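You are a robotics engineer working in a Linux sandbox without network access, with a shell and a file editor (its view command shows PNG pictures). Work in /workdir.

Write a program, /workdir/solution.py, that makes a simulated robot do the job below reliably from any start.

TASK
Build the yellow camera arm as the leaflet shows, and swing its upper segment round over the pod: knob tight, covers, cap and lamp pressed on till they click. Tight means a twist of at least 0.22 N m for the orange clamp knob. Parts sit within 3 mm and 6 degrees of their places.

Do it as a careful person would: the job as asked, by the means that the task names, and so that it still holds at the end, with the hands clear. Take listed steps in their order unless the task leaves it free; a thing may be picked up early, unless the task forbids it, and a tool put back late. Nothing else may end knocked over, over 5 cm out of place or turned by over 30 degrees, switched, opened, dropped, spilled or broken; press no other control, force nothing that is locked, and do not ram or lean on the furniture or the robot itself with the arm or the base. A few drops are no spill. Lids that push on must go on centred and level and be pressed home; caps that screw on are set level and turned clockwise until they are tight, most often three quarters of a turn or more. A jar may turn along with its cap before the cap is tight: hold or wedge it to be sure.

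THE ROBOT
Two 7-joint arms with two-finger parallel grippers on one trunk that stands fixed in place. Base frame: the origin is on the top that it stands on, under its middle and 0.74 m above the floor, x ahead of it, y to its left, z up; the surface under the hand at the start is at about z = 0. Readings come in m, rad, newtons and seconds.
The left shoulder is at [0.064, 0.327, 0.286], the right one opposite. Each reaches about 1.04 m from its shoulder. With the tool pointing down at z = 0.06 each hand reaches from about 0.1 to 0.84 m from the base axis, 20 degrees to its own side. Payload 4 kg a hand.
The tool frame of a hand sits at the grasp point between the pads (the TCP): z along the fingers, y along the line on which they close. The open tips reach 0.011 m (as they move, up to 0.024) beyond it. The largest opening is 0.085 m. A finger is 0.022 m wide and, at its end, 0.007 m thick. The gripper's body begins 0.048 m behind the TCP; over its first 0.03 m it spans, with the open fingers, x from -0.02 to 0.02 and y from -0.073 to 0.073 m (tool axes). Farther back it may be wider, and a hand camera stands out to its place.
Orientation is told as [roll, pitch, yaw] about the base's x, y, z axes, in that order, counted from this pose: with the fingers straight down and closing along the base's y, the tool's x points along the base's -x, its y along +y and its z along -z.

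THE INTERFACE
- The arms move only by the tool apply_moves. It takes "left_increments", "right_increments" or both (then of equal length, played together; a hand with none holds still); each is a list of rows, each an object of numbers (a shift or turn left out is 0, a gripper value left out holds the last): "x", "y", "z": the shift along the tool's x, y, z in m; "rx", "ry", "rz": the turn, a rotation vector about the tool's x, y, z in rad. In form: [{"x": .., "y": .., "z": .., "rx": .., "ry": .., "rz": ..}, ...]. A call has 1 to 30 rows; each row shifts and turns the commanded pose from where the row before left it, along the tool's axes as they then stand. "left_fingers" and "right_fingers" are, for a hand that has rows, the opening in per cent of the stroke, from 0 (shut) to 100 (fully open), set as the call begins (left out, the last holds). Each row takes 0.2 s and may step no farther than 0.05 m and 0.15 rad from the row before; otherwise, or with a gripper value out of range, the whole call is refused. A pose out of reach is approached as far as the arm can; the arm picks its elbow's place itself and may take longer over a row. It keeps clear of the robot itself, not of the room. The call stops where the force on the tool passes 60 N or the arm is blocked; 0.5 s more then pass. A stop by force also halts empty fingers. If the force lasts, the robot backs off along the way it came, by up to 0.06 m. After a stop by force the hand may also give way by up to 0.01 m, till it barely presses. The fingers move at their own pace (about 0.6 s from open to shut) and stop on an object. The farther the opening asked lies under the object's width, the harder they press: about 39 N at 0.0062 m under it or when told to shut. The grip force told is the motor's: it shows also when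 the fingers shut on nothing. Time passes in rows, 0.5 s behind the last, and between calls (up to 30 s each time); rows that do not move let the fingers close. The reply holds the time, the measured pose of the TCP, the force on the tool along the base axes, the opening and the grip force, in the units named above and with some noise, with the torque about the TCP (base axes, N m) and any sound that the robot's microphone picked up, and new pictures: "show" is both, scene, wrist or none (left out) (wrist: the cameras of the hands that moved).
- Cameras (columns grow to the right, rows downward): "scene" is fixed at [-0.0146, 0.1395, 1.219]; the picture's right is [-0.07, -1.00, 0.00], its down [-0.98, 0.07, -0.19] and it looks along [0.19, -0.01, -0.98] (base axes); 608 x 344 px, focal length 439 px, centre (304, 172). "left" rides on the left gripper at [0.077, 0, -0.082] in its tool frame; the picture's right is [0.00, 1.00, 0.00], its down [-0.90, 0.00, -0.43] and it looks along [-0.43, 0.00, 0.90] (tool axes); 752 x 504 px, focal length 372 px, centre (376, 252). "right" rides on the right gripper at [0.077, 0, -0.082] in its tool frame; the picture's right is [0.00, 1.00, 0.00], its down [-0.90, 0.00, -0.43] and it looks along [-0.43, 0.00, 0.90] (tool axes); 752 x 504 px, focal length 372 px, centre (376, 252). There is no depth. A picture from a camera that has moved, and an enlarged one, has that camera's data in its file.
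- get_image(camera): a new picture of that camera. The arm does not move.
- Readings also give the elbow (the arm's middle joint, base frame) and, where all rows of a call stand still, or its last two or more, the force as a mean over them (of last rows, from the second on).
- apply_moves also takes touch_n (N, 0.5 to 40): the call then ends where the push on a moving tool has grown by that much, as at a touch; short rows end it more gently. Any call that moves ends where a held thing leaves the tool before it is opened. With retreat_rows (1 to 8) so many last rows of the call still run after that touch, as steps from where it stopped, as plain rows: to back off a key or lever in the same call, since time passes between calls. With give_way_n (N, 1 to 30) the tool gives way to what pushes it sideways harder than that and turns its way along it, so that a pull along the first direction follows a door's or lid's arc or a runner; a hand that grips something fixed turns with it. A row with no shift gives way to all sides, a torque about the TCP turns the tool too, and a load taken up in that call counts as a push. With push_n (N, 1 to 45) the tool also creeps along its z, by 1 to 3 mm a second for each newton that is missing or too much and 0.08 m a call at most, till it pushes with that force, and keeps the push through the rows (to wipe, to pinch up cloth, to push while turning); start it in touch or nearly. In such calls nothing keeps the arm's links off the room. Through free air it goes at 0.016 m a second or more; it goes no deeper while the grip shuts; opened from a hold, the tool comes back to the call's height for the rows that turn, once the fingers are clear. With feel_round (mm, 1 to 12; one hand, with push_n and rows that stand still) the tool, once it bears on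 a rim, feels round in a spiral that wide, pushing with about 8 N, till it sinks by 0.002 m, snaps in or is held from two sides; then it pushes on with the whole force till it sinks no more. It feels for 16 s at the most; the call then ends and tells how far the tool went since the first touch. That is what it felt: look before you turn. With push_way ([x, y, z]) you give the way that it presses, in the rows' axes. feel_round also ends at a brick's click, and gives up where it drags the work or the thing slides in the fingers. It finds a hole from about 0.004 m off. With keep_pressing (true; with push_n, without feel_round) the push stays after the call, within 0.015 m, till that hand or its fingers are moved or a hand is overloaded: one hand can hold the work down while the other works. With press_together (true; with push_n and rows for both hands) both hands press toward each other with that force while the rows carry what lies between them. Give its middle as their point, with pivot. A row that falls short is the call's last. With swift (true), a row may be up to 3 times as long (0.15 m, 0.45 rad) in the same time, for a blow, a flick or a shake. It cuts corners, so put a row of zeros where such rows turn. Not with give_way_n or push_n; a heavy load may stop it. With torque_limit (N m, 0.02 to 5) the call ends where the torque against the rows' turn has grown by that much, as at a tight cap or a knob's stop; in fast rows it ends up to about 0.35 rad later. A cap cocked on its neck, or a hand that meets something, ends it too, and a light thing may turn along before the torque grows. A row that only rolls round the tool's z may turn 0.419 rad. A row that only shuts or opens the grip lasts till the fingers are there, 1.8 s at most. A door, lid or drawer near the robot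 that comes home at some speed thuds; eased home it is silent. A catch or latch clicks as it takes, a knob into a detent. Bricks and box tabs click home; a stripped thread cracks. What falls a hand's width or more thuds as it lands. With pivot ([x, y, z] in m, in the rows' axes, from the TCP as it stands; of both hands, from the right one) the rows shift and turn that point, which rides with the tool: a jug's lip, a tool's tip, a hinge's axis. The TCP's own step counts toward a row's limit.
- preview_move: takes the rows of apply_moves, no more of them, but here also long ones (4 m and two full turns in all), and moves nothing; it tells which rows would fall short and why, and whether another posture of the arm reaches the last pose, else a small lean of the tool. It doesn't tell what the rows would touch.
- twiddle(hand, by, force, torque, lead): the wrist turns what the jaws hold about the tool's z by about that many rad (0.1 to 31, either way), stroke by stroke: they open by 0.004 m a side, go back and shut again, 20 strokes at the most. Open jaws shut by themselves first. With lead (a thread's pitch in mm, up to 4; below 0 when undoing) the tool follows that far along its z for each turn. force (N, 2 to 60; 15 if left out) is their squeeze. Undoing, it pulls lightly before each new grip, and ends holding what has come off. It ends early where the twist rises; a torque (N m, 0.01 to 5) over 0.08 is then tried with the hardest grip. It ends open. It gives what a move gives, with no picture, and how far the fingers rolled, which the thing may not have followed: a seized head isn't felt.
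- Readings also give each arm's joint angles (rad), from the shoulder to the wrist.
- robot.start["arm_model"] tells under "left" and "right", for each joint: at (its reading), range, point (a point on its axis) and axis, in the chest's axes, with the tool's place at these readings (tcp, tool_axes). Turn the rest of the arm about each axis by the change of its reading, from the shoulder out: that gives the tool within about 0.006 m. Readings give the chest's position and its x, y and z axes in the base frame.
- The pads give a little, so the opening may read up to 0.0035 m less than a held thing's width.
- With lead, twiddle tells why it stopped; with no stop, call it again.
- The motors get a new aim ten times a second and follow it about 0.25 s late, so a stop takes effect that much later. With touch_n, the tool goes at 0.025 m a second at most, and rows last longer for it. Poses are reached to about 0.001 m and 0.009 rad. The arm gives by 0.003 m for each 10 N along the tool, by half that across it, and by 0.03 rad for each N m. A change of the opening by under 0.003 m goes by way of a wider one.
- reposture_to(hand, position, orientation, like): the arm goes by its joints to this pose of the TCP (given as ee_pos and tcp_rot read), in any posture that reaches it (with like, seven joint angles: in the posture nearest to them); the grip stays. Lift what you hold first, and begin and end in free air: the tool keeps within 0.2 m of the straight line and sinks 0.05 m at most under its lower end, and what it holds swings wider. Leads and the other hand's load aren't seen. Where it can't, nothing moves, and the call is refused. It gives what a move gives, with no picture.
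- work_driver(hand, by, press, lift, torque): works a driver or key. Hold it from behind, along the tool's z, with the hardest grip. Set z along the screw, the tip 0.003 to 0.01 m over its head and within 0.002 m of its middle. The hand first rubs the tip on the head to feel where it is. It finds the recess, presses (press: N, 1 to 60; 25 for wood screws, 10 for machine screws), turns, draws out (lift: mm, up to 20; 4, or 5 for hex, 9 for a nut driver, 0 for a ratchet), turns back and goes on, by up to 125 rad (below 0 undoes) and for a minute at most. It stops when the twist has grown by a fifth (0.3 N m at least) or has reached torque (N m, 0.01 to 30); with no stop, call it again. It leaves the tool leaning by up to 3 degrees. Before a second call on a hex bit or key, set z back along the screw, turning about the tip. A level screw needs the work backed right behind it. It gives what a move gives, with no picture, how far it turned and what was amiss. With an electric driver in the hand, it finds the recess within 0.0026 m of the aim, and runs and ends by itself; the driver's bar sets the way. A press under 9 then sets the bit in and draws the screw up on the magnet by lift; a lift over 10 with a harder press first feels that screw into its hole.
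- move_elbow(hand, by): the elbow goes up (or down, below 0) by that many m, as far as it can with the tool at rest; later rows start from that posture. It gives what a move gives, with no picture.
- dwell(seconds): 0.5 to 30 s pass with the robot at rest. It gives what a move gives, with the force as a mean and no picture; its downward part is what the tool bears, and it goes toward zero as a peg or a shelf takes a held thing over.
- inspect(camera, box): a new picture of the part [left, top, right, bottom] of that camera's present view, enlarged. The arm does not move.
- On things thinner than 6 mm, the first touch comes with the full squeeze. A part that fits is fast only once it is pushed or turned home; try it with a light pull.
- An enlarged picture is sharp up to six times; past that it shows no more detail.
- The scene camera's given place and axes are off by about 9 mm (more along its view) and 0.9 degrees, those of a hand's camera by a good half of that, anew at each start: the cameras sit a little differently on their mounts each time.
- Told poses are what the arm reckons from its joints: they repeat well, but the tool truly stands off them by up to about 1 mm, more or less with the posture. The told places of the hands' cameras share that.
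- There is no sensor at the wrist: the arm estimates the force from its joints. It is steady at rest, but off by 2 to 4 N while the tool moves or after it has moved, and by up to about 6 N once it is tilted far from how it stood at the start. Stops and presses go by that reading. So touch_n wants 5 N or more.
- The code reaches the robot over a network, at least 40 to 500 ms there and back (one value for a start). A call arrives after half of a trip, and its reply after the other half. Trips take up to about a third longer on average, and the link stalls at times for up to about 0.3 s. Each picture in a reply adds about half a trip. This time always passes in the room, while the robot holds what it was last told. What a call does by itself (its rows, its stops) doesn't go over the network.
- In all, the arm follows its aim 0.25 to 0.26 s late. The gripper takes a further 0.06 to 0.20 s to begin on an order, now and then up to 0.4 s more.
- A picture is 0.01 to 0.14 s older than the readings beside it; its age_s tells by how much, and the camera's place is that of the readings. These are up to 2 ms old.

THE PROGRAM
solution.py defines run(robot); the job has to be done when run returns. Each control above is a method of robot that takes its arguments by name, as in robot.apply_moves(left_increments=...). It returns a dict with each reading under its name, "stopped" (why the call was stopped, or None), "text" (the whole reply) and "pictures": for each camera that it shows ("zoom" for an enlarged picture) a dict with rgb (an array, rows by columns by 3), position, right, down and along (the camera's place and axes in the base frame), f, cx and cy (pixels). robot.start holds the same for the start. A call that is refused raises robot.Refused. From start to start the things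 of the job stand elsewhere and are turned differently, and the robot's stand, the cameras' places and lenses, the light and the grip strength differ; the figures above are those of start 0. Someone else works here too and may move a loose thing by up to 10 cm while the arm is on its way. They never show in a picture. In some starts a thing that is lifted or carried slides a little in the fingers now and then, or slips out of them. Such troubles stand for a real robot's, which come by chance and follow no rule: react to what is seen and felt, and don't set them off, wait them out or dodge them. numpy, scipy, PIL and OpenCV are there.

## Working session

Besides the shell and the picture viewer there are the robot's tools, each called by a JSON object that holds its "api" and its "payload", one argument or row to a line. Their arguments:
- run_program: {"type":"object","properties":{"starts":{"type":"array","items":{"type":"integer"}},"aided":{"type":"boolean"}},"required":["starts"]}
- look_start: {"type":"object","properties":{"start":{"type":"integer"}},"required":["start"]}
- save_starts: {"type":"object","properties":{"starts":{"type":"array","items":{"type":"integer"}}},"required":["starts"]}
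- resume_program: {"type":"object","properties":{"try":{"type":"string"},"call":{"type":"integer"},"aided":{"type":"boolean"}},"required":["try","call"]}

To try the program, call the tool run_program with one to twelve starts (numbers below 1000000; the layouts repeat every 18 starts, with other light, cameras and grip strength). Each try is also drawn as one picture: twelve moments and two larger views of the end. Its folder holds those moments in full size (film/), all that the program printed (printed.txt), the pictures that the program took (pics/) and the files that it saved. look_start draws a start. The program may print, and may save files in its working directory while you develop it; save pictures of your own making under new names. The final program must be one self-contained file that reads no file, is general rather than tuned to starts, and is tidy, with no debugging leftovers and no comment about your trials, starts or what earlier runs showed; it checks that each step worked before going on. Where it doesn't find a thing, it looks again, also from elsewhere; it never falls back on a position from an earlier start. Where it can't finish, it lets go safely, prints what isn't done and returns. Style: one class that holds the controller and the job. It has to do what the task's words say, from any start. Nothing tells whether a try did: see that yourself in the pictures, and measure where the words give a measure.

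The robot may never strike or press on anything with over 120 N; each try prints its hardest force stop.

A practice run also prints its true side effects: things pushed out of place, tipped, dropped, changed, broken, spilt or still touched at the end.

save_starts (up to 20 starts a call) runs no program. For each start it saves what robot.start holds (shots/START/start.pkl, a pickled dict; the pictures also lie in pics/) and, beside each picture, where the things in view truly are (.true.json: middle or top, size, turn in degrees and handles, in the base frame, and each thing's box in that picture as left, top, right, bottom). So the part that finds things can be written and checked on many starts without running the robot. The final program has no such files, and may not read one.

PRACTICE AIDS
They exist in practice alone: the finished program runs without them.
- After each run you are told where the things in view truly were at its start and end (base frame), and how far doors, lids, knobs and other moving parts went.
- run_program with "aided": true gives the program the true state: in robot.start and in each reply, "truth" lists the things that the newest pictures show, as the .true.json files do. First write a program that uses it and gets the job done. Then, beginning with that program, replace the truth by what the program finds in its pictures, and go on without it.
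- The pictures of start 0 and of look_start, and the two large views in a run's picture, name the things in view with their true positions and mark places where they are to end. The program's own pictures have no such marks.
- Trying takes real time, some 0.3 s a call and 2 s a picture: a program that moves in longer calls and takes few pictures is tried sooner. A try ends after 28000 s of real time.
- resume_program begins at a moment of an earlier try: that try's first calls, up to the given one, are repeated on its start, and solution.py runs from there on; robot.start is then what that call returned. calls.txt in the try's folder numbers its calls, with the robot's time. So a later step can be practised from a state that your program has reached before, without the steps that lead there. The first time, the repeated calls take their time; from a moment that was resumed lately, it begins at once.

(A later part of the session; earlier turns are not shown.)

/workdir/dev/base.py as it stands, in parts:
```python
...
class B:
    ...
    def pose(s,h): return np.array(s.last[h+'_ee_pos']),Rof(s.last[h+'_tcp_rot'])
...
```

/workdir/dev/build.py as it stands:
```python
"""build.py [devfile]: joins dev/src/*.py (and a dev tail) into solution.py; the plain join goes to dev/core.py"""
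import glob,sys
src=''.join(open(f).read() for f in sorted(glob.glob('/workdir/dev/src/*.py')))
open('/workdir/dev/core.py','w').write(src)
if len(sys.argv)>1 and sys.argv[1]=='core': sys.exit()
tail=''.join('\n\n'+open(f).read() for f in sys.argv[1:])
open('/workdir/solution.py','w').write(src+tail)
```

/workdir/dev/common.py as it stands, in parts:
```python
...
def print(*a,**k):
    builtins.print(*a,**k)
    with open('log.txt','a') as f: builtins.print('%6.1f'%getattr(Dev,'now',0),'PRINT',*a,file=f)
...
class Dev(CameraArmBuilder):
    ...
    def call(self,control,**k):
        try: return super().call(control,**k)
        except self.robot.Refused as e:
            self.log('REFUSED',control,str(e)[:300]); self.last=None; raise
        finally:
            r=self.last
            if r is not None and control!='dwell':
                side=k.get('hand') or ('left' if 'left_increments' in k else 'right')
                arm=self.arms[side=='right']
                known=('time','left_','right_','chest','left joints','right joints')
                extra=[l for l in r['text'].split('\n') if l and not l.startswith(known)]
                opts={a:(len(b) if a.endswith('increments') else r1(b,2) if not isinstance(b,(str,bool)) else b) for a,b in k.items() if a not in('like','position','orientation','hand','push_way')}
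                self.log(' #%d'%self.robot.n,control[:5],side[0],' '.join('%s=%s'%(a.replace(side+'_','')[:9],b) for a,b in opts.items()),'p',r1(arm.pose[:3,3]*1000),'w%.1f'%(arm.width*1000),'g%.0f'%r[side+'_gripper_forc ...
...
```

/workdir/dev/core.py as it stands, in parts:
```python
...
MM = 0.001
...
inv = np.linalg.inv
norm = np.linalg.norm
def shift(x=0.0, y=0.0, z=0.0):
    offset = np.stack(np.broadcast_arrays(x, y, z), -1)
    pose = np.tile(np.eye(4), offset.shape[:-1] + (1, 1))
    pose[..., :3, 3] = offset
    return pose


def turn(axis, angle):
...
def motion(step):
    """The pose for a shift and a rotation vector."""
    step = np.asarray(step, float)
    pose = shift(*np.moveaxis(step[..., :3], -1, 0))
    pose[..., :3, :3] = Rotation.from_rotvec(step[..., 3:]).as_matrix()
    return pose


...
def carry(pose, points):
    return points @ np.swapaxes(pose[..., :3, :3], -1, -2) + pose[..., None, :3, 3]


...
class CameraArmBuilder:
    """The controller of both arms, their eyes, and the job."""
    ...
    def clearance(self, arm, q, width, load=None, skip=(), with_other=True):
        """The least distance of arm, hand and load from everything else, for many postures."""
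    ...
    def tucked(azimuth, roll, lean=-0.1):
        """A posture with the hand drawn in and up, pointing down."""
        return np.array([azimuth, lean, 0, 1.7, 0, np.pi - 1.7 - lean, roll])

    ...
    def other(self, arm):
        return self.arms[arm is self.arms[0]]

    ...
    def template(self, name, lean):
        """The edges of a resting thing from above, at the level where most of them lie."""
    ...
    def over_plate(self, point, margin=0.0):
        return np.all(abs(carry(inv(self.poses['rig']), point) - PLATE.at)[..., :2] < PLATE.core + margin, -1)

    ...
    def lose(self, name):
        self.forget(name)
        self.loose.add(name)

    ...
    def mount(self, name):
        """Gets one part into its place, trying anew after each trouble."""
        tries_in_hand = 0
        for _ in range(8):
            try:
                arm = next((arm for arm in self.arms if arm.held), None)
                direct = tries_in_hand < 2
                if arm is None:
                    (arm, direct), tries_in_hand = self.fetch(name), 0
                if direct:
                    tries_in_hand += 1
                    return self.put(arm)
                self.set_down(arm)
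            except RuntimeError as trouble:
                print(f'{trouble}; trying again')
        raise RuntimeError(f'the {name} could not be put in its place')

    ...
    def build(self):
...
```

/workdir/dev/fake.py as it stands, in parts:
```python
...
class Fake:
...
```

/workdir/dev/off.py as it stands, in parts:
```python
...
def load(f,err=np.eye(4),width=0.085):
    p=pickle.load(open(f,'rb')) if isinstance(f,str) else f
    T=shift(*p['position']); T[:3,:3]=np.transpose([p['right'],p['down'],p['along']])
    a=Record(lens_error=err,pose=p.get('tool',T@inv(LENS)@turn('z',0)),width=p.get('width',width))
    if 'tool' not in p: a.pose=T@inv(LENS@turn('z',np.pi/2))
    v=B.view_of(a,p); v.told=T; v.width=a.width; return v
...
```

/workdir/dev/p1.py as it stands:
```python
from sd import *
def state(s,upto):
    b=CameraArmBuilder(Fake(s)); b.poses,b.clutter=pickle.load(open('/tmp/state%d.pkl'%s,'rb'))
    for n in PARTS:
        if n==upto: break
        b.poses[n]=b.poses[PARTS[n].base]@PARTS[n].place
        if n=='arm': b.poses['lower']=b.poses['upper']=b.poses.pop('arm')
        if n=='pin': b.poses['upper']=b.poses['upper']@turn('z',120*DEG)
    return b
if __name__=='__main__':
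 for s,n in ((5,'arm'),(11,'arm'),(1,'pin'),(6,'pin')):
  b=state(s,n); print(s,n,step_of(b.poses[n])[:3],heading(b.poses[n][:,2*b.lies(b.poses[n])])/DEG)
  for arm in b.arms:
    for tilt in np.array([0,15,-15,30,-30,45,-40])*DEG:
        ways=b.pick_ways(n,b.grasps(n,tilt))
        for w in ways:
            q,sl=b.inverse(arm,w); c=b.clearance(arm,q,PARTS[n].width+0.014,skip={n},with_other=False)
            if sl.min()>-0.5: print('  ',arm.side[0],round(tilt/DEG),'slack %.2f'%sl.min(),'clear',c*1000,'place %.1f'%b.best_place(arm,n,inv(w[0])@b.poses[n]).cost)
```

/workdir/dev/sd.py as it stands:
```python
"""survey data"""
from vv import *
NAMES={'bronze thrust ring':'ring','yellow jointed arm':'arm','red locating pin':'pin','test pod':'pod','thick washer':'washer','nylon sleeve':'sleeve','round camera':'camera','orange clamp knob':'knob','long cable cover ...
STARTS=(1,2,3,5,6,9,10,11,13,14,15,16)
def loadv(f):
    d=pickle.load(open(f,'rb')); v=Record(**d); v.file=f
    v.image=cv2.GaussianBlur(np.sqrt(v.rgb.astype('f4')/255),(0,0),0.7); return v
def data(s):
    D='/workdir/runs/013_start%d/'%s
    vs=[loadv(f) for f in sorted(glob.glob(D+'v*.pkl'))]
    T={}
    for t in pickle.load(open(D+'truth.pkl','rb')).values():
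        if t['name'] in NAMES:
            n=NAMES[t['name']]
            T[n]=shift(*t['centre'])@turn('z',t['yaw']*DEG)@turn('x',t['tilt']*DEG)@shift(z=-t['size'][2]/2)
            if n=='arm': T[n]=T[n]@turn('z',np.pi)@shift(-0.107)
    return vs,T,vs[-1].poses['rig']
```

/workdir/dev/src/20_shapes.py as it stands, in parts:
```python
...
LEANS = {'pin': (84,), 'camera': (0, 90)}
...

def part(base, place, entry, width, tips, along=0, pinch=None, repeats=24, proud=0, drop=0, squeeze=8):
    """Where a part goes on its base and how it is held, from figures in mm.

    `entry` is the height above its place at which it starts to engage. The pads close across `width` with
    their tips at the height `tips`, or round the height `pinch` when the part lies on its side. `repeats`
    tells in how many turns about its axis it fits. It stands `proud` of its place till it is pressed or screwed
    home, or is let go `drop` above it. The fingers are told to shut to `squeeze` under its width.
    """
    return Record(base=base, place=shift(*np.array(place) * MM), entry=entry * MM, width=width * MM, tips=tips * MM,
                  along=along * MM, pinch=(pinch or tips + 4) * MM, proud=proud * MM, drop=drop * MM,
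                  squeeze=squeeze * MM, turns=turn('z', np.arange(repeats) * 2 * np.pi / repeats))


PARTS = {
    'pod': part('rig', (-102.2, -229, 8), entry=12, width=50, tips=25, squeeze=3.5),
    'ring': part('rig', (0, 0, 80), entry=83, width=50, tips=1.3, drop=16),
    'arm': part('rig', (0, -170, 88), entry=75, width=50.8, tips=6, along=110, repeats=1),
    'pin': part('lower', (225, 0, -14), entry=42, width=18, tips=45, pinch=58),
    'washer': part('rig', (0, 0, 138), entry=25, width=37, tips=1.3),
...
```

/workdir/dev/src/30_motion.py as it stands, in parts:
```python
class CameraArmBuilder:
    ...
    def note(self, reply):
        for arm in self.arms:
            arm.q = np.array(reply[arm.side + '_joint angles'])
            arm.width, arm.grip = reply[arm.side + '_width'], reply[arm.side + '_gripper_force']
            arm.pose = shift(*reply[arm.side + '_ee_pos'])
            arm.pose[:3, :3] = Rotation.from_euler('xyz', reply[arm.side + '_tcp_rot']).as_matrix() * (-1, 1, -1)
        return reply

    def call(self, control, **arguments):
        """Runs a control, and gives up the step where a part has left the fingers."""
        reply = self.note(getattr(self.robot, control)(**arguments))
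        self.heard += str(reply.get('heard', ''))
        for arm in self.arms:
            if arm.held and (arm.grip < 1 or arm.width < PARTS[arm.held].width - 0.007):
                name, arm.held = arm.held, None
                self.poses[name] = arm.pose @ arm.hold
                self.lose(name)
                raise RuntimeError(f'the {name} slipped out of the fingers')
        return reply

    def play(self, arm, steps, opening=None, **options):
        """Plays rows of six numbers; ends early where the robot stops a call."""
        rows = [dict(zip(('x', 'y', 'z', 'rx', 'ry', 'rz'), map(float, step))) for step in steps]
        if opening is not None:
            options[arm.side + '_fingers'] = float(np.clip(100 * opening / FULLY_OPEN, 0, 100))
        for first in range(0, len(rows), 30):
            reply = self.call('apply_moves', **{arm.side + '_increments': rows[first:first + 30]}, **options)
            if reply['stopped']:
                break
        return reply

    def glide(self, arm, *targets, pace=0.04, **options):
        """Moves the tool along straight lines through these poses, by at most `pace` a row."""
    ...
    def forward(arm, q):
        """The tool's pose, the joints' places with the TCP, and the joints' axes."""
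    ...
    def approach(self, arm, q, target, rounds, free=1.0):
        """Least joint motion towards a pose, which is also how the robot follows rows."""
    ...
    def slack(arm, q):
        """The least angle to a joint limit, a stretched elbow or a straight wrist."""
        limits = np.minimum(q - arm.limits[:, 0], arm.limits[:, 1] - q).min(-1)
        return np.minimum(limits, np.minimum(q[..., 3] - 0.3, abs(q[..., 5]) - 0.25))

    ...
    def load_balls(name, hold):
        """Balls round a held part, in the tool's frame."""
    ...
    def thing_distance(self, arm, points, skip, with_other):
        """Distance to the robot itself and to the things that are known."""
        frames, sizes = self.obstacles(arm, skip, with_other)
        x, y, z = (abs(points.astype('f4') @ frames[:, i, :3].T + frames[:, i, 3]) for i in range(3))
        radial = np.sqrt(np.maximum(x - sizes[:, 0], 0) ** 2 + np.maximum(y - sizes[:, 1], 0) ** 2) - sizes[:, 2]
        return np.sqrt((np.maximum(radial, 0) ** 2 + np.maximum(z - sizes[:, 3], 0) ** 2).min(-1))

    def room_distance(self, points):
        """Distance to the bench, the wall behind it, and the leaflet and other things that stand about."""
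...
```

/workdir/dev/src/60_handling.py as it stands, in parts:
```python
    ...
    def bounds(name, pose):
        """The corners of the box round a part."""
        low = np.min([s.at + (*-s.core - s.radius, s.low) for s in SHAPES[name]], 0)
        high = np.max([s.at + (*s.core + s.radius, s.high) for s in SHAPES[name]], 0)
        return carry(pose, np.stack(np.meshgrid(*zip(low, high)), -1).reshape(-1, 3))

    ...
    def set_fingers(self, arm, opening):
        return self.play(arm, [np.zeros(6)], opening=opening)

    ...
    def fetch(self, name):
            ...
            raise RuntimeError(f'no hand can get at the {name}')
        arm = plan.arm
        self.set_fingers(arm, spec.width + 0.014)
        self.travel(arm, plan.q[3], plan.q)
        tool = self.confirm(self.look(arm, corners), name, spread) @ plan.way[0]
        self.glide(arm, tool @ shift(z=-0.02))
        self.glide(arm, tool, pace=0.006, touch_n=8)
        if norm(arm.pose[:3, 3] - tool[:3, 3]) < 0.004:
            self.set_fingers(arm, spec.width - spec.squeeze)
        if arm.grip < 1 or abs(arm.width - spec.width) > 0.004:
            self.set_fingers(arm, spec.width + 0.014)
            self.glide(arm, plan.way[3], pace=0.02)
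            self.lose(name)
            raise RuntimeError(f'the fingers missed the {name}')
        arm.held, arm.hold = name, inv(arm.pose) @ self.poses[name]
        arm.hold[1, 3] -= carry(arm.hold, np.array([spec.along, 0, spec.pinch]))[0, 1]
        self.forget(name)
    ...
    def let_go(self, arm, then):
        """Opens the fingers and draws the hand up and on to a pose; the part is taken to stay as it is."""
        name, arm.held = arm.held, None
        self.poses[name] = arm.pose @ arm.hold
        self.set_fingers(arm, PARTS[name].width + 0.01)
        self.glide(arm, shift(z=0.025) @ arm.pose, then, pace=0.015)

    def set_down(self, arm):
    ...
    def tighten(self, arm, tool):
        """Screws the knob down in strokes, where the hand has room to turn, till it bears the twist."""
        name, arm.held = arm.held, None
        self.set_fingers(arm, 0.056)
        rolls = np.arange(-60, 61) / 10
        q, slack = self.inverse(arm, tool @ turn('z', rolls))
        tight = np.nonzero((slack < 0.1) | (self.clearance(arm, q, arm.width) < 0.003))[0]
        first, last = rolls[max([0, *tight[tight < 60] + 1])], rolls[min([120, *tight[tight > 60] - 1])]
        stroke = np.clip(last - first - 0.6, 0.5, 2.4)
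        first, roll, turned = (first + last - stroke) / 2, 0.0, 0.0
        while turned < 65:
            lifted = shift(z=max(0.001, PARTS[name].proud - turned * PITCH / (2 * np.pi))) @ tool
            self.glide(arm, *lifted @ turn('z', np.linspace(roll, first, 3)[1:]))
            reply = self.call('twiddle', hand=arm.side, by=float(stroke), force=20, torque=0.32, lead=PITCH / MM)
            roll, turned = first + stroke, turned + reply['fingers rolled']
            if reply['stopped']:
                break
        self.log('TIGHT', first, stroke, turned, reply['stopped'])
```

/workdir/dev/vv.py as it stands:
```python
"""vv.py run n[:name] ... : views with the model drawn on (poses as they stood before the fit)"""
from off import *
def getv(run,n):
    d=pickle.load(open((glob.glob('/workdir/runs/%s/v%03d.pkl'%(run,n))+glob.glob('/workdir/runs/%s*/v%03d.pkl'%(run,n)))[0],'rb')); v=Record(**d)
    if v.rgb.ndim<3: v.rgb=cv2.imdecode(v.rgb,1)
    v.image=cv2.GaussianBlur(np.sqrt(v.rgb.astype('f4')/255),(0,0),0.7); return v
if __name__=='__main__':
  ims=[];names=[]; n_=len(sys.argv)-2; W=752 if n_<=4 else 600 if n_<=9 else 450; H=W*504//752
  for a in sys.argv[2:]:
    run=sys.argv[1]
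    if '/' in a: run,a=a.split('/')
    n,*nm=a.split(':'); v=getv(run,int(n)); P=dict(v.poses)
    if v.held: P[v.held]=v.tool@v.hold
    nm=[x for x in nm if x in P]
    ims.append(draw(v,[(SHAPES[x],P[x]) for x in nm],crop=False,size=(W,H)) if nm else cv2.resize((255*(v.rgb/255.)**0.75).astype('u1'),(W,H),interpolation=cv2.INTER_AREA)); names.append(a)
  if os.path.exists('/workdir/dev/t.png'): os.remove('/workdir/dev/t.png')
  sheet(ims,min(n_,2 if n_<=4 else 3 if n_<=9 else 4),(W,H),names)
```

View /workdir/runs/017_start1/film.png

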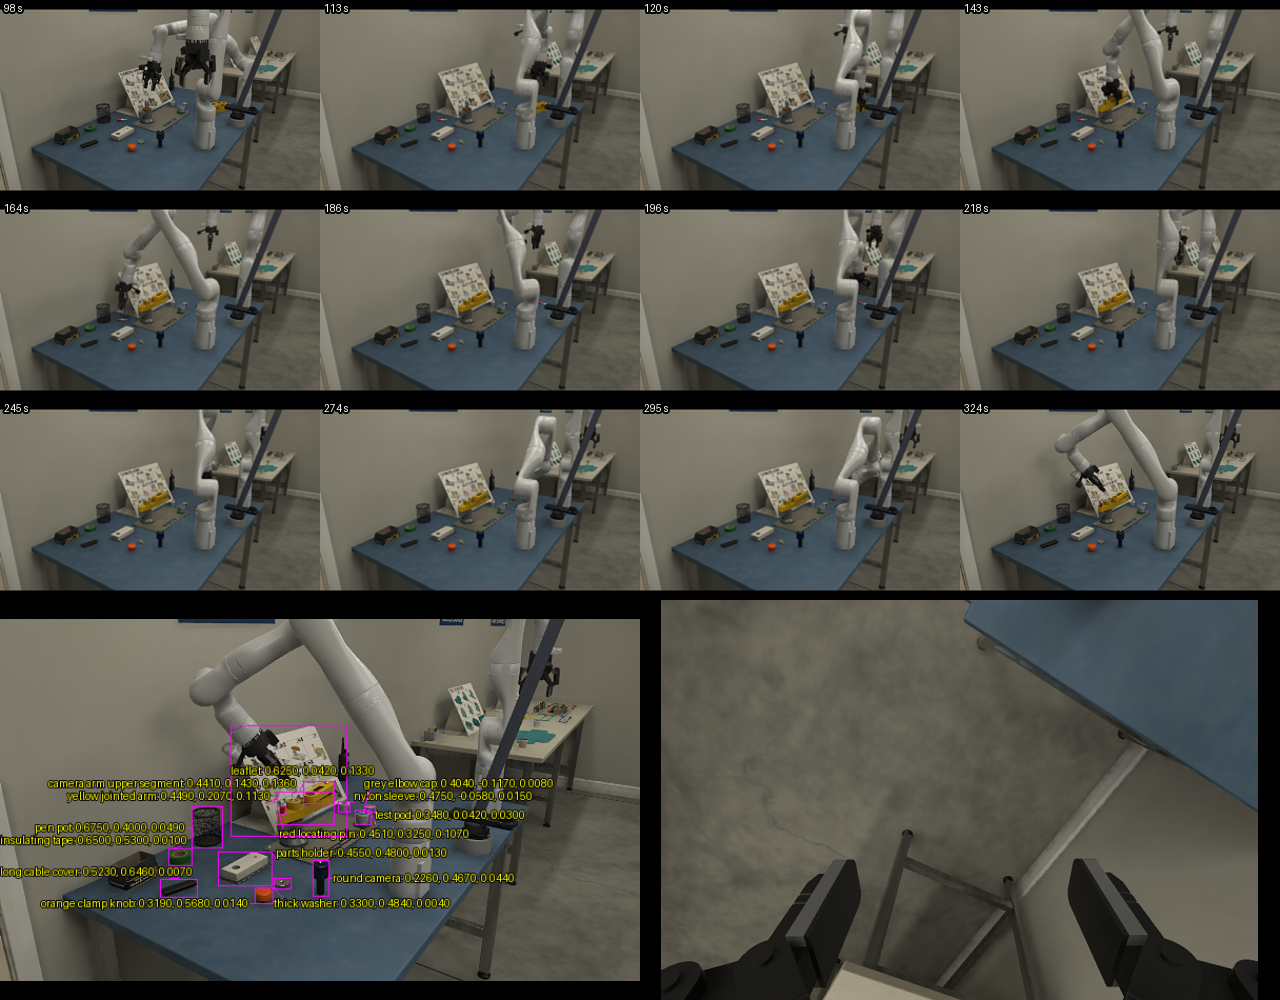

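```bash
cd /workdir/dev; cat fake.py off.py p2.py; head -5 ../runs/017_start1/calls.txt; ls /tmp/state*.pkl
```

```text
import pickle,json,glob,numpy as np,sys,time
sys.path.insert(0,'/workdir'); sys.path.insert(0,'/workdir/dev')
class Fake:
    class Refused(Exception): pass
    def __init__(s,i):
        s.start=pickle.load(open(f'/workdir/shots/{i}/start.pkl','rb'))
        d={}
        for f in glob.glob(f'/workdir/shots/{i}/pics/*.true.json'):
            for t in json.load(open(f))['things']: d[t['name']]=t
        s.start['truth']=list(d.values())
"""offline helpers"""
import os; os.environ['OMP_NUM_THREADS']=os.environ['OPENBLAS_NUM_THREADS']='1'
import sys,pickle,glob,time,os; sys.path.insert(0,'/workdir/dev')
from fake import Fake
from core import *
import core
np.set_printoptions(precision=2,suppress=True,linewidth=170)
B=CameraArmBuilder(Fake(0))
def load(f,err=np.eye(4),width=0.085):
    p=pickle.load(open(f,'rb')) if isinstance(f,str) else f
    T=shift(*p['position']); T[:3,:3]=np.transpose([p['right'],p['down'],p['along']])
    a=Record(lens_error=err,pose=p.get('tool',T@inv(LENS)@turn('z',0)),width=p.get('width',width))
    if 'tool' not in p: a.pose=T@inv(LENS@turn('z',np.pi/2))
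    v=B.view_of(a,p); v.told=T; v.width=a.width; return v
def draw(view,bodies,hiders=(),scale=1,gamma=0.75,crop=True,size=None):
    e=B.visible_edges(view,bodies,hiders,(bodies[0][1][:3,3],9))
    px=B.pixels(view,e[:,:3]); im=(255*(view.rgb/255.)**gamma).astype('u1')
    lo=np.array([0,0]);hi=np.array(im.shape[1::-1])
    if crop and len(px): lo=np.maximum(px.min(0)-12,0).astype(int); hi=np.minimum(px.max(0)+12,hi).astype(int)
    im=im[lo[1]:hi[1],lo[0]:hi[0]]
    if size: scale=min(size[0]/im.shape[1],size[1]/im.shape[0])
    im=cv2.resize(im,None,fx=scale,fy=scale,interpolation=cv2.INTER_CUBIC)
    for u,v in (px-lo+0.5)*scale-0.5: cv2.circle(im,(int(u*16),int(v*16)),12,(255,0,255),-1,cv2.LINE_AA,4)
    return im
def sheet(ims,cols,size,names=None,out='/workdir/dev/t.png'):
    W=np.zeros((size[1]*((len(ims)+cols-1)//cols),size[0]*cols,3),'u1')
    for i,m in enumerate(ims):
        m=m[:size[1],:size[0]].copy()
        if names: cv2.putText(m,names[i],(2,12),0,0.45,(255,255,0))
        W[i//cols*size[1]:,i%cols*size[0]:][:m.shape[0],:m.shape[1]]=m
    cv2.imwrite(out,W[...,::-1])
def ortho(view,O,ex,ez,xr,zr,res,step,gamma=0.7):
    xs=np.arange(xr[0],xr[1],res); zs=np.arange(zr[1],zr[0],-res)
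    P=np.asarray(O)+MM*(xs[None,:,None]*np.asarray(ex)+zs[:,None,None]*np.asarray(ez))
    im=cv2.remap(view.rgb,B.pixels(view,P).astype('f4'),None,cv2.INTER_CUBIC)
    im=(255*(im/255.)**gamma).astype(np.uint8); ov=im.copy()
    for x in np.arange(np.ceil(xr[0]/step)*step,xr[1],step):
        u=int(round((x-xr[0])/res)); cv2.line(ov,(u,0),(u,im.shape[0]),(255,0,0),1); cv2.putText(im,'%d'%round(x),(u+1,10),0,0.35,(255,255,0))
    for z in np.arange(np.ceil(zr[0]/step)*step,zr[1],step):
        v=int(round((zr[1]-z)/res)); cv2.line(ov,(0,v),(im.shape[1],v),(255,0,0),1); cv2.putText(im,'%d'%round(z),(0,v-1),0,0.35,(255,255,0))
    return cv2.addWeighted(im,0.75,ov,0.25,0)
from p1 import *
for s in STARTS:
  o=[]
  for n in PARTS:
    b=state(s,n); p=b.plan(n,True)
    if p is None:
        p=b.plan(n,False)
        if p is None: o.append(n+' NOPICK'); continue
        a=p.arm; a.held=n; a.hold=inv(p.way[0])@b.poses.pop(n); a.pose=p.way[-1]; a.q=p.q[-1]; t=time.time(); f=b.free_spot(a)
        o.append('%s relay %s %.1f -> %s %.1fs'%(n,a.side,p.cost,f and (round(f.cost,1),np.round(step_of(f.way[0])[:3],2),np.round(f.way[0][2,:3],2)),time.time()-t))
    elif p.cost>4: o.append('%s %.1f'%(n,p.cost))
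  print(s,o)
1 12.9 s reposture_to
2 14.2 s dwell
3 14.4 s get_image
4 19.4 s reposture_to
5 20.6 s dwell
/tmp/state1.pkl
/tmp/state10.pkl
/tmp/state11.pkl
/tmp/state13.pkl
/tmp/state14.pkl
/tmp/state15.pkl
/tmp/state16.pkl
/tmp/state2.pkl
/tmp/state3.pkl
/tmp/state5.pkl
/tmp/state6.pkl
/tmp/state9.pkl
```

```bash
cd /workdir/dev; cat p1.py | head -30; cat c6.py | head -40; ls ../shots; ls ../runs | tr '\n' ' '
```

```text
from sd import *
def state(s,upto):
    b=CameraArmBuilder(Fake(s)); b.poses,b.clutter=pickle.load(open('/tmp/state%d.pkl'%s,'rb'))
    for n in PARTS:
        if n==upto: break
        b.poses[n]=b.poses[PARTS[n].base]@PARTS[n].place
        if n=='arm': b.poses['lower']=b.poses['upper']=b.poses.pop('arm')
        if n=='pin': b.poses['upper']=b.poses['upper']@turn('z',120*DEG)
    return b
if __name__=='__main__':
 for s,n in ((5,'arm'),(11,'arm'),(1,'pin'),(6,'pin')):
  b=state(s,n); print(s,n,step_of(b.poses[n])[:3],heading(b.poses[n][:,2*b.lies(b.poses[n])])/DEG)
  for arm in b.arms:
    for tilt in np.array([0,15,-15,30,-30,45,-40])*DEG:
        ways=b.pick_ways(n,b.grasps(n,tilt))
        for w in ways:
            q,sl=b.inverse(arm,w); c=b.clearance(arm,q,PARTS[n].width+0.014,skip={n},with_other=False)
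            if sl.min()>-0.5: print('  ',arm.side[0],round(tilt/DEG),'slack %.2f'%sl.min(),'clear',c*1000,'place %.1f'%b.best_place(arm,n,inv(w[0])@b.poses[n]).cost)
from sd import *
import sys
ims=[]
for s in map(int,sys.argv[1:]):
    vs,T,rig=data(s); t0=time.time()
    b=CameraArmBuilder(Fake(s)); b.poses['rig']=rig
    for v in vs[-2:]+vs[:-2]: b.notice(v)
    best=b.best_sightings(); t1=time.time()
    o=[]
    for n in T:
        if n not in best: o.append(n+' MISSING'); continue
        e=norm((best[n].middle-b.bounds(n,T[n]).mean(0))[:2])*1000
        if e>5 or best[n].score<0.62: o.append('%s %.2f %.0fmm'%(n,best[n].score,e))
    pickle.dump((b.poses,b.clutter),open('/tmp/state%d.pkl'%s,'wb'))
    P=[]
    for n in PARTS:
        p=b.plan(n); P.append('%s:%s'%(n[:4],'NONE' if p is None else '%s%d/%.1f'%(p.arm.side[0],round(p.tilt/DEG),p.cost)))
        b.poses[n]=b.poses[PARTS[n].base]@PARTS[n].place
        if n=='arm': b.poses['lower']=b.poses['upper']=b.poses.pop('arm')
        if n=='pin': b.poses['upper']=b.poses['upper']@turn('z',120*DEG)
    print(s,'%.0fs %.0fs'%(t1-t0,time.time()-t1),o,' '.join(P),flush=True)
    cv2.imwrite('/tmp/map%d.png'%s,np.dstack([b.bare*120,(b.clutter>0)*120,b.bare*0]).astype('u1')[::-1,::-1])
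0
1
10
11
12
13
14
15
16
17
2
3
4
5
6
7
8
9
002_start1 003_start0 004_start0 005_start0 006_start0 007_start0 008_start0 008_start14 008_start5 008_start9 009_start0 009_start7 010_start0 010_start18 010_start36 011_start0 012_start0 013_start1 013_start10 013_start11 013_start13 013_start14 013_start15 013_start16 013_start2 013_start3 013_start5 013_start6 013_start9 014_start0 015_start0 015_start1 015_start15 015_start9 016_start1 017_start1 
```

```bash
cd /workdir/dev; python3 - <<'EOF'
p='src/60_handling.py'; s=open(p).read()
s=s.replace("""        self.glide(arm, shift(z=0.025) @ arm.pose, then, pace=0.015)
""","""        self.glide(arm, shift(z=then[2, 3] - arm.pose[2, 3]) @ arm.pose, then, pace=0.015)
""")
s=s.replace("self.set_fingers(arm, spec.width - spec.squeeze)","self.set_fingers(arm, spec.shut_to)")
open(p,'w').write(s)
p='src/20_shapes.py'; s=open(p).read()
s=s.replace("drop=0, squeeze=8):","drop=0, shut_to=0):").replace("squeeze=squeeze * MM","shut_to=shut_to * MM").replace("squeeze=3.5","shut_to=46.5")
s=s.replace("The fingers are told to shut to `squeeze` under its width.","The fingers are told the opening `shut_to`, which spares a frail part.")
open(p,'w').write(s)
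p='src/30_motion.py'; s=open(p).read()
s=s.replace("""                self.lose(name)
                raise""","""                self.lose(name)
                self.set_fingers(arm, PARTS[name].width + 0.01)
                raise""")
open(p,'w').write(s)
EOF
cat > sim.py <<'EOF'
"""kinematic stand-in: tests planning over whole jobs with moved and dropped parts"""
from sd import *
import traceback, builtins
class Rob:
    class Refused(Exception): pass
    def __init__(s,i):
        s.start=Fake(i).start; s.b=None; s.r=dict(s.start); s.turned=0; s.worst=[]; s.t=0
    def reply(s,**k):
        return {**s.r,'stopped':None,**k}
    def setq(s,arm,q):
        T=s.b.forward(arm,q)[0]
        s.r[arm.side+'_joint angles']=q.tolist(); s.r[arm.side+'_ee_pos']=T[:3,3].tolist()
        s.r[arm.side+'_tcp_rot']=Rotation.from_matrix(T[:3,:3]*(-1,1,-1)).as_euler('xyz').tolist()
    def apply_moves(s,**k):
        side='left' if 'left_increments' in k else 'right'; arm=s.b.arms[side=='right']; q=arm.q; T=s.b.forward(arm,q)[0]; qs=[]
        for r in k[side+'_increments']:
            st=np.array([r[c] for c in('x','y','z','rx','ry','rz')])
            if norm(st[:3])>0.05 or norm(st[3:])>0.15: raise s.Refused('row')
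            T=T@motion(st); q=s.b.approach(arm,q,T,3); qs.append(q); s.t+=0.2
        s.t+=0.7
        sl=s.b.slack(arm,np.array(qs)).min()
        if sl<-0.1: s.worst.append(('slack',round(sl,2),s.b.to_do[0]))
        s.setq(arm,q)
        if side+'_fingers' in k:
            w=k[side+'_fingers']*0.00085; n=s.b.to_do[0]; g=0
            if n in PARTS and w<PARTS[n].width-0.002 and s.b.grabbing: w,g=PARTS[n].width,20
            s.r[side+'_width']=w; s.r[side+'_gripper_force']=g
        return s.reply(heard='snap')
    def reposture_to(s,hand,position,orientation,like):
        s.setq(s.b.arms[hand=='right'],np.array(like)); s.t+=5; return s.reply()
    def dwell(s,**k): return s.reply()
    def twiddle(s,hand,by,**k):
        arm=s.b.arms[hand=='right']; s.setq(arm,s.b.approach(arm,arm.q+(0,0,0,0,0,0,by*arm.sign[6]),arm.pose@turn('z',by),3)); s.turned+=by
        return s.reply(**{'fingers rolled':by,'stopped':'rose' if s.turned>38 else None})
class Sim(CameraArmBuilder):
    grabbing=False
    def log(s,*a): pass
    def look(s,arm,points=None): return Record(pose=arm.pose@arm.lens)
    def refit(s,view,name,pose,spread,frame=None,within=1):
        return Record(move=np.eye(4),step=np.zeros(6),support=1,pose=pose,count=100)
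    def notice(s,view):
        for n in s.loose:
            if n in s.true and n not in s.poses:
                s.poses[n]=s.true[n]; s.sightings.append(Record(name=n,pose=s.true[n],middle=s.bounds(n,s.true[n]).mean(0),score=0.9))
    def scatter(s,name,around,radius):
        for _ in range(200):
            rest=s.template(name,s.rng.choice(LEANS.get(name,(0,)))).rest
            p=shift(*(around[:2]+s.rng.uniform(-radius,radius,2)))@turn('z',s.rng.uniform(0,6.3))@rest
            balls=s.load_balls(name,p); up=s.over_plate(balls[:,:3],0.0)
            if up.all(): p=shift(z=0.008)@p; balls=s.load_balls(name,p)
            P=dict(s.poses); P.pop(name,None); s.poses,P=P,s.poses
            ok=(s.thing_distance(s.arms[0],balls[:,:3]+(0,0,0.03*up.all()),(),False)-balls[:,3]).min()>0.012 and (s.room_distance(balls[:,:3]*(1,1,0)+(0,0,0.05))).min()>0.04 and carry(inv(s.poses['rig']),balls[:,:3])[:,0].min()>-0.42
            s.poses=P
            if ok: return p
        return s.true[name]
    def fetch(s,name):
        if name in s.poses and s.rng.random()<s.pm:
            s.true[name]=s.scatter(name,s.poses[name][:3,3],0.07); s.lose(name)
        s.grabbing=True
        try: return super().fetch(name)
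        finally: s.grabbing=False
    def let_go(s,arm,then):
        s.true[arm.held]=arm.pose@arm.hold; super().let_go(arm,then)
    def travel(s,arm,goal,then=()):
        st=pickle.dumps({k:v for k,v in vars(s).items() if k!='robot'})
        try: return super().travel(arm,goal,then)
        except RuntimeError:
            s.nf+=1; pickle.dump((st,arm.side,goal,then),open('/tmp/fail_%s_%d.pkl'%(s.tag,s.nf),'wb')); raise
def job(i,seed,pm):
    r=Rob(i); b=Sim(r); r.b=b; b.poses,b.clutter=pickle.load(open('/tmp/state%d.pkl'%i,'rb')); b.true=dict(b.poses); b.rng=np.random.default_rng(seed); b.pm=pm; b.tag='%d_%d'%(i,seed); b.nf=0
    b.sightings=[Record(name=n,pose=p,middle=b.bounds(n,p).mean(0),score=0.9) for n,p in b.poses.items() if n!='rig']
    msgs=[]; core.print=lambda m:msgs.append(b.to_do[0]+': '+m.replace('; trying again','')); t=time.time()
    try: b.build(); res='ok'
    except Exception as e:
        res='FAILED '+repr(e)
        if not isinstance(e,RuntimeError): traceback.print_exc()
    print(i,seed,res,'%.0fs cpu %.0fs'%(r.t,time.time()-t),msgs,r.worst[:3],flush=True)
if __name__=='__main__':
    for seed in map(int,sys.argv[1:]):
        for i in (1,2,3,5,6,9,10,11,13,14,15,16): job(i,seed,0.7*(seed>0))
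EOF
python3 build.py core; rm -f /tmp/fail_*; (timeout 560 python3 sim.py 0 2 > /tmp/s0.txt 2>&1 & timeout 560 python3 sim.py 1 3 > /tmp/s1.txt 2>&1; wait); cat /tmp/s0.txt /tmp/s1.txt | cut -c1-330
```

```text
1 0 FAILED RuntimeError('the long could not be put in its place') 316s cpu 10s ['long: no free way for the left arm', 'long: no free way for the left arm', 'long: no free way for the left arm', 'long: no free way for the left arm', 'long: no free way for the left arm', 'long: no free way for the left arm', 'long: no free way for
2 0 FAILED RuntimeError('the long could not be put in its place') 374s cpu 15s ['long: no free way for the right arm', 'long: no free way for the right arm', 'long: no free way for the right arm', 'long: no free way for the right arm', 'long: no free way for the right arm', 'long: no free way for the right arm'] [('slack', np.fl
Traceback (most recent call last):
  File "/workdir/dev/sim.py", line 73, in job
    try: b.build(); res='ok'
         ~~~~~~~^^
  File "/workdir/dev/core.py", line 1333, in build
    self.mount(self.to_do[0])
    ~~~~~~~~~~^^^^^^^^^^^^^^^
  File "/workdir/dev/core.py", line 1274, in mount
    return self.put(arm)
           ~~~~~~~~^^^^^
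  File "/workdir/dev/core.py", line 1199, in put
    self.travel(arm, place.q[-1], place.q)
    ~~~~~~~~~~~^^^^^^^^^^^^^^^^^^^^^^^^^^^
  File "/workdir/dev/sim.py", line 66, in travel
    try: return super().travel(arm,goal,then)
                ~~~~~~~~~~~~~~^^^^^^^^^^^^^^^
  File "/workdir/dev/core.py", line 501, in travel
    self.park(self.other(arm), needed)
    ~~~~~~~~~^^^^^^^^^^^^^^^^^^^^^^^^^
  File "/workdir/dev/core.py", line 493, in park
    for q in self.route(arm, options[costs.argmin()]) or []:
                                     ~~~~~~~~~~~~^^
ValueError: attempt to get argmin of an empty sequence
3 0 FAILED ValueError('attempt to get argmin of an empty sequence') 351s cpu 7s ['pin: no free way for the right arm', 'pin: no free way for the right arm', 'short: no free way for the left arm', 'short: no free way for the left arm'] []
5 0 FAILED RuntimeError('the arm could not be put in its place') 124s cpu 4s ['arm: there is no spot to set the arm down', 'arm: the arm sits badly in the fingers', 'arm: the arm sits badly in the fingers', 'arm: there is no spot to set the arm down', 'arm: there is no spot to set the arm down'] []
6 0 ok 446s cpu 4s [] [('slack', np.float64(-0.15), 'knob'), ('slack', np.float64(-0.18), 'knob'), ('slack', np.float64(-0.2), 'knob')]
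9 0 ok 405s cpu 4s [] [('slack', np.float64(-0.11), 'knob'), ('slack', np.float64(-0.28), 'knob'), ('slack', np.float64(-0.37), 'knob')]
10 0 FAILED RuntimeError('the long could not be put in its place') 295s cpu 12s ['long: no free way for the right arm', 'long: no free way for the right arm', 'long: no free way for the right arm', 'long: no free way for the right arm', 'long: no free way for the right arm', 'long: no free way for the right arm', 'long: no free 
11 0 ok 447s cpu 4s [] []
13 0 ok 417s cpu 4s [] [('slack', np.float64(-0.17), 'knob'), ('slack', np.float64(-0.54), 'knob'), ('slack', np.float64(-1.0), 'knob')]
14 0 ok 398s cpu 6s ['washer: no free way for the left arm', 'washer: no free way for the left arm'] [('slack', np.float64(-0.11), 'knob')]
15 0 FAILED RuntimeError('the cap could not be put in its place') 291s cpu 11s ['cap: no free way for the right arm', 'cap: no free way for the right arm', 'cap: no free way for the right arm', 'cap: no free way for the right arm', 'cap: no free way for the right arm', 'cap: no free way for the right arm', 'cap: no free way for 
16 0 ok 404s cpu 3s [] [('slack', np.float64(-0.11), 'knob')]
1 2 FAILED RuntimeError('the pin could not be put in its place') 131s cpu 4s ['pin: no free way for the left arm', 'pin: no hand can get at the pin', 'pin: no hand can get at the pin', 'pin: no hand can get at the pin', 'pin: no hand can get at the pin', 'pin: no hand can get at the pin', 'pin: no hand can get at the pin', 'pin:
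2 2 FAILED RuntimeError('the camera could not be put in its place') 378s cpu 15s ['cap: no free way for the right arm', 'cap: no free way for the right arm', 'camera: no free way for the left arm', 'camera: no free way for the left arm', 'camera: no free way for the left arm', 'camera: no free way for the left arm', 'camera: no 
3 2 ok 451s cpu 5s ['long: no free way for the right arm'] []
5 2 FAILED RuntimeError('the arm could not be put in its place') 70s cpu 2s ['arm: no hand can get at the arm', 'arm: no hand can get at the arm', 'arm: no hand can get at the arm', 'arm: no hand can get at the arm', 'arm: no hand can get at the arm', 'arm: no hand can get at the arm', 'arm: no hand can get at the arm', 'arm: no
6 2 ok 430s cpu 3s [] [('slack', np.float64(-0.11), 'knob'), ('slack', np.float64(-0.16), 'knob'), ('slack', np.float64(-0.19), 'knob')]
9 2 FAILED RuntimeError('the pin could not be put in its place') 135s cpu 2s ['pin: no hand can get at the pin', 'pin: no hand can get at the pin', 'pin: no hand can get at the pin', 'pin: no hand can get at the pin', 'pin: no hand can get at the pin', 'pin: no hand can get at the pin', 'pin: no hand can get at the pin', 'pin: n
Traceback (most recent call last):
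  File "/workdir/dev/sim.py", line 73, in job
    try: b.build(); res='ok'
         ~~~~~~~^^
  File "/workdir/dev/core.py", line 1333, in build
    self.mount(self.to_do[0])
    ~~~~~~~~~~^^^^^^^^^^^^^^^
  File "/workdir/dev/core.py", line 1274, in mount
    return self.put(arm)
           ~~~~~~~~^^^^^
  File "/workdir/dev/core.py", line 1199, in put
    self.travel(arm, place.q[-1], place.q)
    ~~~~~~~~~~~^^^^^^^^^^^^^^^^^^^^^^^^^^^
  File "/workdir/dev/sim.py", line 66, in travel
    try: return super().travel(arm,goal,then)
                ~~~~~~~~~~~~~~^^^^^^^^^^^^^^^
  File "/workdir/dev/core.py", line 501, in travel
    self.park(self.other(arm), needed)
    ~~~~~~~~~^^^^^^^^^^^^^^^^^^^^^^^^^
  File "/workdir/dev/core.py", line 493, in park
    for q in self.route(arm, options[costs.argmin()]) or []:
                                     ~~~~~~~~~~~~^^
ValueError: attempt to get argmin of an empty sequence
10 2 FAILED ValueError('attempt to get argmin of an empty sequence') 308s cpu 7s ['short: no free way for the left arm', 'short: no free way for the left arm', 'long: no free way for the right arm'] [('slack', np.float64(-0.37), 'knob'), ('slack', np.float64(-0.81), 'knob'), ('slack', np.float64(-1.05), 'knob')]
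11 2 FAILED RuntimeError('the pin could not be put in its place') 122s cpu 2s ['pin: no hand can get at the pin', 'pin: no hand can get at the pin', 'pin: no hand can get at the pin', 'pin: no hand can get at the pin', 'pin: no hand can get at the pin', 'pin: no hand can get at the pin', 'pin: no hand can get at the pin', 'pin: 
13 2 ok 486s cpu 7s [] [('slack', np.float64(-0.41), 'knob'), ('slack', np.float64(-0.84), 'knob'), ('slack', np.float64(-1.05), 'knob')]
14 2 ok 463s cpu 8s ['washer: no free way for the left arm', 'washer: no free way for the left arm', 'washer: no free way for the left arm', 'washer: no free way for the left arm'] [('slack', np.float64(-0.11), 'knob')]
15 2 FAILED RuntimeError('the knob could not be put in its place') 330s cpu 5s [] []
16 2 ok 434s cpu 7s ['pin: no free way for the left arm', 'pin: no free way for the left arm'] [('slack', np.float64(-0.11), 'knob')]
1 1 ok 446s cpu 6s [] [('slack', np.float64(-0.33), 'knob'), ('slack', np.float64(-0.72), 'knob'), ('slack', np.float64(-1.05), 'knob')]
2 1 FAILED RuntimeError('the long could not be put in its place') 396s cpu 15s ['long: no free way for the right arm', 'long: no free way for the right arm', 'long: no free way for the right arm', 'long: no free way for the right arm', 'long: no free way for the right arm', 'long: no free way for the right arm'] [('slack', np.fl
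3 1 ok 456s cpu 4s ['short: no free way for the left arm'] []
5 1 FAILED RuntimeError('the arm could not be put in its place') 138s cpu 3s ['arm: no hand can get at the arm', 'arm: no hand can get at the arm', 'arm: no hand can get at the arm', 'arm: no hand can get at the arm', 'arm: no hand can get at the arm', 'arm: no hand can get at the arm'] []
6 1 ok 472s cpu 5s [] [('slack', np.float64(-0.13), 'knob'), ('slack', np.float64(-0.17), 'knob'), ('slack', np.float64(-0.19), 'knob')]
9 1 ok 447s cpu 5s ['washer: no free way for the right arm'] [('slack', np.float64(-0.21), 'knob'), ('slack', np.float64(-0.34), 'knob'), ('slack', np.float64(-0.41), 'knob')]
10 1 FAILED RuntimeError('the long could not be put in its place') 336s cpu 14s ['long: no free way for the right arm', 'long: no free way for the right arm', 'long: no free way for the right arm', 'long: no free way for the right arm', 'long: no free way for the right arm', 'long: no free way for the right arm'] [('slack', np.f
11 1 ok 452s cpu 4s [] []
13 1 FAILED RuntimeError('the pin could not be put in its place') 121s cpu 2s ['pin: no hand can get at the pin', 'pin: no hand can get at the pin', 'pin: no hand can get at the pin', 'pin: no hand can get at the pin', 'pin: no hand can get at the pin', 'pin: no hand can get at the pin', 'pin: no hand can get at the pin', 'pin: 
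14 1 ok 450s cpu 4s [] [('slack', np.float64(-0.11), 'knob')]
15 1 FAILED RuntimeError('the long could not be put in its place') 336s cpu 9s ['long: no free way for the left arm', 'long: no free way for the left arm', 'long: no free way for the left arm', 'long: no free way for the left arm', 'long: no free way for the left arm', 'long: no free way for the left arm', 'long: no free way for
Traceback (most recent call last):
  File "/workdir/dev/sim.py", line 73, in job
    try: b.build(); res='ok'
         ~~~~~~~^^
  File "/workdir/dev/core.py", line 1333, in build
    self.mount(self.to_do[0])
    ~~~~~~~~~~^^^^^^^^^^^^^^^
  File "/workdir/dev/core.py", line 1274, in mount
    return self.put(arm)
           ~~~~~~~~^^^^^
  File "/workdir/dev/core.py", line 1199, in put
    self.travel(arm, place.q[-1], place.q)
    ~~~~~~~~~~~^^^^^^^^^^^^^^^^^^^^^^^^^^^
  File "/workdir/dev/sim.py", line 66, in travel
    try: return super().travel(arm,goal,then)
                ~~~~~~~~~~~~~~^^^^^^^^^^^^^^^
  File "/workdir/dev/core.py", line 501, in travel
    self.park(self.other(arm), needed)
    ~~~~~~~~~^^^^^^^^^^^^^^^^^^^^^^^^^
  File "/workdir/dev/core.py", line 493, in park
    for q in self.route(arm, options[costs.argmin()]) or []:
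                                     ~~~~~~~~~~~~^^
ValueError: attempt to get argmin of an empty sequence
16 1 FAILED ValueError('attempt to get argmin of an empty sequence') 218s cpu 2s [] []
1 3 FAILED RuntimeError('the long could not be put in its place') 327s cpu 10s ['long: no free way for the left arm', 'long: no free way for the left arm', 'long: no free way for the left arm', 'long: no free way for the left arm', 'long: no free way for the left arm', 'long: no free way for the left arm', 'long: no free way for
2 3 FAILED RuntimeError('the camera could not be put in its place') 427s cpu 14s ['pin: no free way for the right arm', 'pin: no free way for the right arm', 'camera: no free way for the left arm', 'camera: no free way for the left arm', 'camera: no free way for the left arm', 'camera: no free way for the left arm', 'camera: no 
Traceback (most recent call last):
  File "/workdir/dev/sim.py", line 73, in job
    try: b.build(); res='ok'
         ~~~~~~~^^
  File "/workdir/dev/core.py", line 1333, in build
    self.mount(self.to_do[0])
    ~~~~~~~~~~^^^^^^^^^^^^^^^
  File "/workdir/dev/core.py", line 1274, in mount
    return self.put(arm)
           ~~~~~~~~^^^^^
  File "/workdir/dev/core.py", line 1199, in put
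    self.travel(arm, place.q[-1], place.q)
    ~~~~~~~~~~~^^^^^^^^^^^^^^^^^^^^^^^^^^^
  File "/workdir/dev/sim.py", line 66, in travel
    try: return super().travel(arm,goal,then)
                ~~~~~~~~~~~~~~^^^^^^^^^^^^^^^
  File "/workdir/dev/core.py", line 501, in travel
    self.park(self.other(arm), needed)
    ~~~~~~~~~^^^^^^^^^^^^^^^^^^^^^^^^^
  File "/workdir/dev/core.py", line 493, in park
    for q in self.route(arm, options[costs.argmin()]) or []:
                                     ~~~~~~~~~~~~^^
ValueError: attempt to get argmin of an empty sequence
3 3 FAILED ValueError('attempt to get argmin of an empty sequence') 195s cpu 2s [] []
5 3 FAILED RuntimeError('the arm could not be put in its place') 220s cpu 6s [] []
6 3 ok 416s cpu 3s [] [('slack', np.float64(-0.14), 'knob'), ('slack', np.float64(-0.17), 'knob'), ('slack', np.float64(-0.19), 'knob')]
9 3 ok 464s cpu 5s [] [('slack', np.float64(-0.2), 'knob'), ('slack', np.float64(-0.33), 'knob'), ('slack', np.float64(-0.4), 'knob')]
10 3 FAILED RuntimeError('the camera could not be put in its place') 361s cpu 15s ['long: no free way for the right arm', 'long: no free way for the right arm', 'long: no free way for the right arm', 'camera: no free way for the left arm', 'camera: no free way for the left arm', 'camera: no free way for the left arm', 'camera: n
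11 3 ok 396s cpu 3s [] []
13 3 FAILED RuntimeError('no free way for the right arm') 114s cpu 2s [] []
14 3 ok 430s cpu 3s [] [('slack', np.float64(-0.11), 'knob')]
15 3 FAILED RuntimeError('the cap could not be put in its place') 327s cpu 9s ['cap: no free way for the right arm', 'cap: no free way for the right arm', 'cap: no free way for the right arm', 'cap: no free way for the right arm', 'cap: no free way for the right arm', 'cap: no free way for the right arm', 'cap: no free way for t
16 3 ok 419s cpu 3s [] [('slack', np.float64(-0.11), 'knob')]
```

```bash
cd /workdir/dev; cat > f1.py <<'EOF'
from sim import *
def loadf(f):
    st,side,goal,then=pickle.load(open(f,'rb')); b=Sim.__new__(Sim); b.__dict__.update(pickle.loads(st)); r=Rob(0); r.b=b; b.robot=r
    for a in b.arms: r.setq(a,a.q); r.r[a.side+'_width']=a.width; r.r[a.side+'_gripper_force']=a.grip
    return b,b.arms[side=='right'],goal,then
def why(b,arm,q):
    load=b.load_balls(arm.held,arm.hold) if arm.held else None
    return '%.0f/%.0f/%.0f'%(1000*b.clearance(arm,q[None],arm.width,load)[0],1000*b.clearance(arm,q[None],arm.width,load,with_other=False)[0],1000*b.clearance(arm,q[None],arm.width,None,with_other=False)[0])
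if __name__=='__main__':
  for f in sorted(glob.glob('/tmp/fail_*_1.pkl'))[:int(sys.argv[1])]:
    b,arm,goal,then=loadf(f)
    try: CameraArmBuilder.travel(b,arm,goal,then)
    except Exception as e: pass
    print(f[10:-4],b.to_do[0],arm.side[0],'held' if arm.held else '','now',why(b,arm,arm.q),'goal',why(b,arm,goal),'tucked',why(b,arm,b.tucked(arm.q[0],0)),why(b,arm,b.tucked(goal[0],0)),'az %.1f->%.1f'%(arm.q[0],goal[0]),'other',b.other(arm).q[:2])
EOF
python3 f1.py 30; python3 -c "
from sim import *
for i in (1,2,3,10,15):
    b=CameraArmBuilder(Fake(i)); print(i,[a.shoulder for a in b.arms],b.arms[0].limits[0],b.arms[0].sign)"
```

```text
10_0_1 long r  now -23/26/26 goal -7/21/21 tucked 63/63/63 63/63/63 az 0.8->1.3 other [0.02 0.28]
10_1_1 long r held now -22/21/21 goal -75/-9/20 tucked 63/63/63 63/63/63 az 1.5->0.9 other [0.49 0.28]
10_2_1 short l  now 44/44/44 goal 22/26/26 tucked 63/63/63 63/63/63 az 0.7->1.4 other [ 0.64 -0.11]
10_3_1 long r  now -37/21/21 goal -7/21/21 tucked 63/63/63 63/63/63 az 0.7->1.3 other [0.41 0.27]
13_3_1 swing r  now 21/21/21 goal 45/45/45 tucked 50/50/50 63/63/63 az 1.7->0.6 other [ 0.91 -0.45]
14_0_1 washer l  now 63/63/63 goal 12/24/24 tucked 63/63/63 37/37/37 az 0.2->1.8 other [-0.16 -0.12]
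14_2_1 washer l  now 63/63/63 goal 14/24/24 tucked 63/63/63 37/37/37 az -0.0->1.8 other [-0.25 -0.11]
15_0_1 cap r  now 37/37/37 goal -10/33/33 tucked 13/13/13 63/63/63 az 1.8->1.4 other [1.03 0.48]
15_1_1 long l  now 48/48/48 goal 45/45/45 tucked 63/63/63 63/63/63 az 0.5->-0.5 other [ 0.31 -0.11]
15_3_1 cap r held now -14/31/31 goal -23/19/29 tucked 46/63/63 63/63/63 az 1.4->0.8 other [1.06 0.53]
16_2_1 pin l held now 30/30/30 goal 15/15/54 tucked 63/63/63 63/63/63 az 0.8->1.3 other [ 0.57 -0.11]
1_0_1 long l  now 44/44/44 goal 24/24/24 tucked 63/63/63 63/63/63 az 0.0->-0.6 other [ 0.3 -0.1]
1_2_1 pin l  now 30/30/30 goal 25/25/25 tucked 63/63/63 63/63/63 az -0.5->-0.5 other [ 1.28 -0.45]
1_3_1 long l  now 48/48/48 goal 42/42/42 tucked 63/63/63 63/63/63 az 0.0->-1.0 other [ 0.66 -0.11]
2_0_1 long r held now 31/31/31 goal -75/-9/34 tucked 63/63/63 63/63/63 az 1.1->0.8 other [-0.07  0.41]
2_1_1 long r held now 34/34/34 goal -75/-9/34 tucked 63/63/63 63/63/63 az 1.4->0.8 other [0.69 0.28]
2_2_1 cap r held now 38/38/38 goal -75/28/34 tucked 63/63/63 63/63/63 az 1.1->0.9 other [0.5  0.29]
2_3_1 pin r held now 22/22/22 goal 9/9/21 tucked 63/63/63 63/63/63 az 1.2->1.5 other [-2.1 -0.1]
3_0_1 pin r held now 28/28/28 goal 9/11/19 tucked 63/63/63 63/63/63 az 1.0->1.4 other [ 0.6  -0.45]
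3_1_1 short l  now 63/63/63 goal 2/20/20 tucked 63/63/63 63/63/63 az -2.1->1.4 other [ 0.15 -0.1 ]
3_2_1 long r  now 44/44/44 goal -15/18/18 tucked 53/53/53 63/63/63 az 1.7->1.4 other [ 0.09 -0.1 ]
9_1_1 washer r  now 47/47/47 goal 0/12/12 tucked 48/48/48 63/63/63 az 1.7->1.5 other [ 0.83 -0.1 ]
1 [array([0.06, 0.33, 0.29]), array([ 0.06, -0.33,  0.29])] [-3.05  3.05] [-1.  1.  1.  1.  1.  1.  1.]
2 [array([0.06, 0.33, 0.29]), array([ 0.06, -0.33,  0.29])] [-3.05  3.05] [-1.  1.  1.  1.  1.  1.  1.]
3 [array([0.06, 0.33, 0.29]), array([ 0.06, -0.33,  0.29])] [-3.05  3.05] [-1.  1.  1.  1.  1.  1.  1.]
10 [array([0.06, 0.33, 0.29]), array([ 0.06, -0.33,  0.29])] [-3.05  3.05] [-1.  1.  1.  1.  1.  1.  1.]
15 [array([0.06, 0.33, 0.29]), array([ 0.06, -0.33,  0.29])] [-3.05  3.05] [-1.  1.  1.  1.  1.  1.  1.]
```

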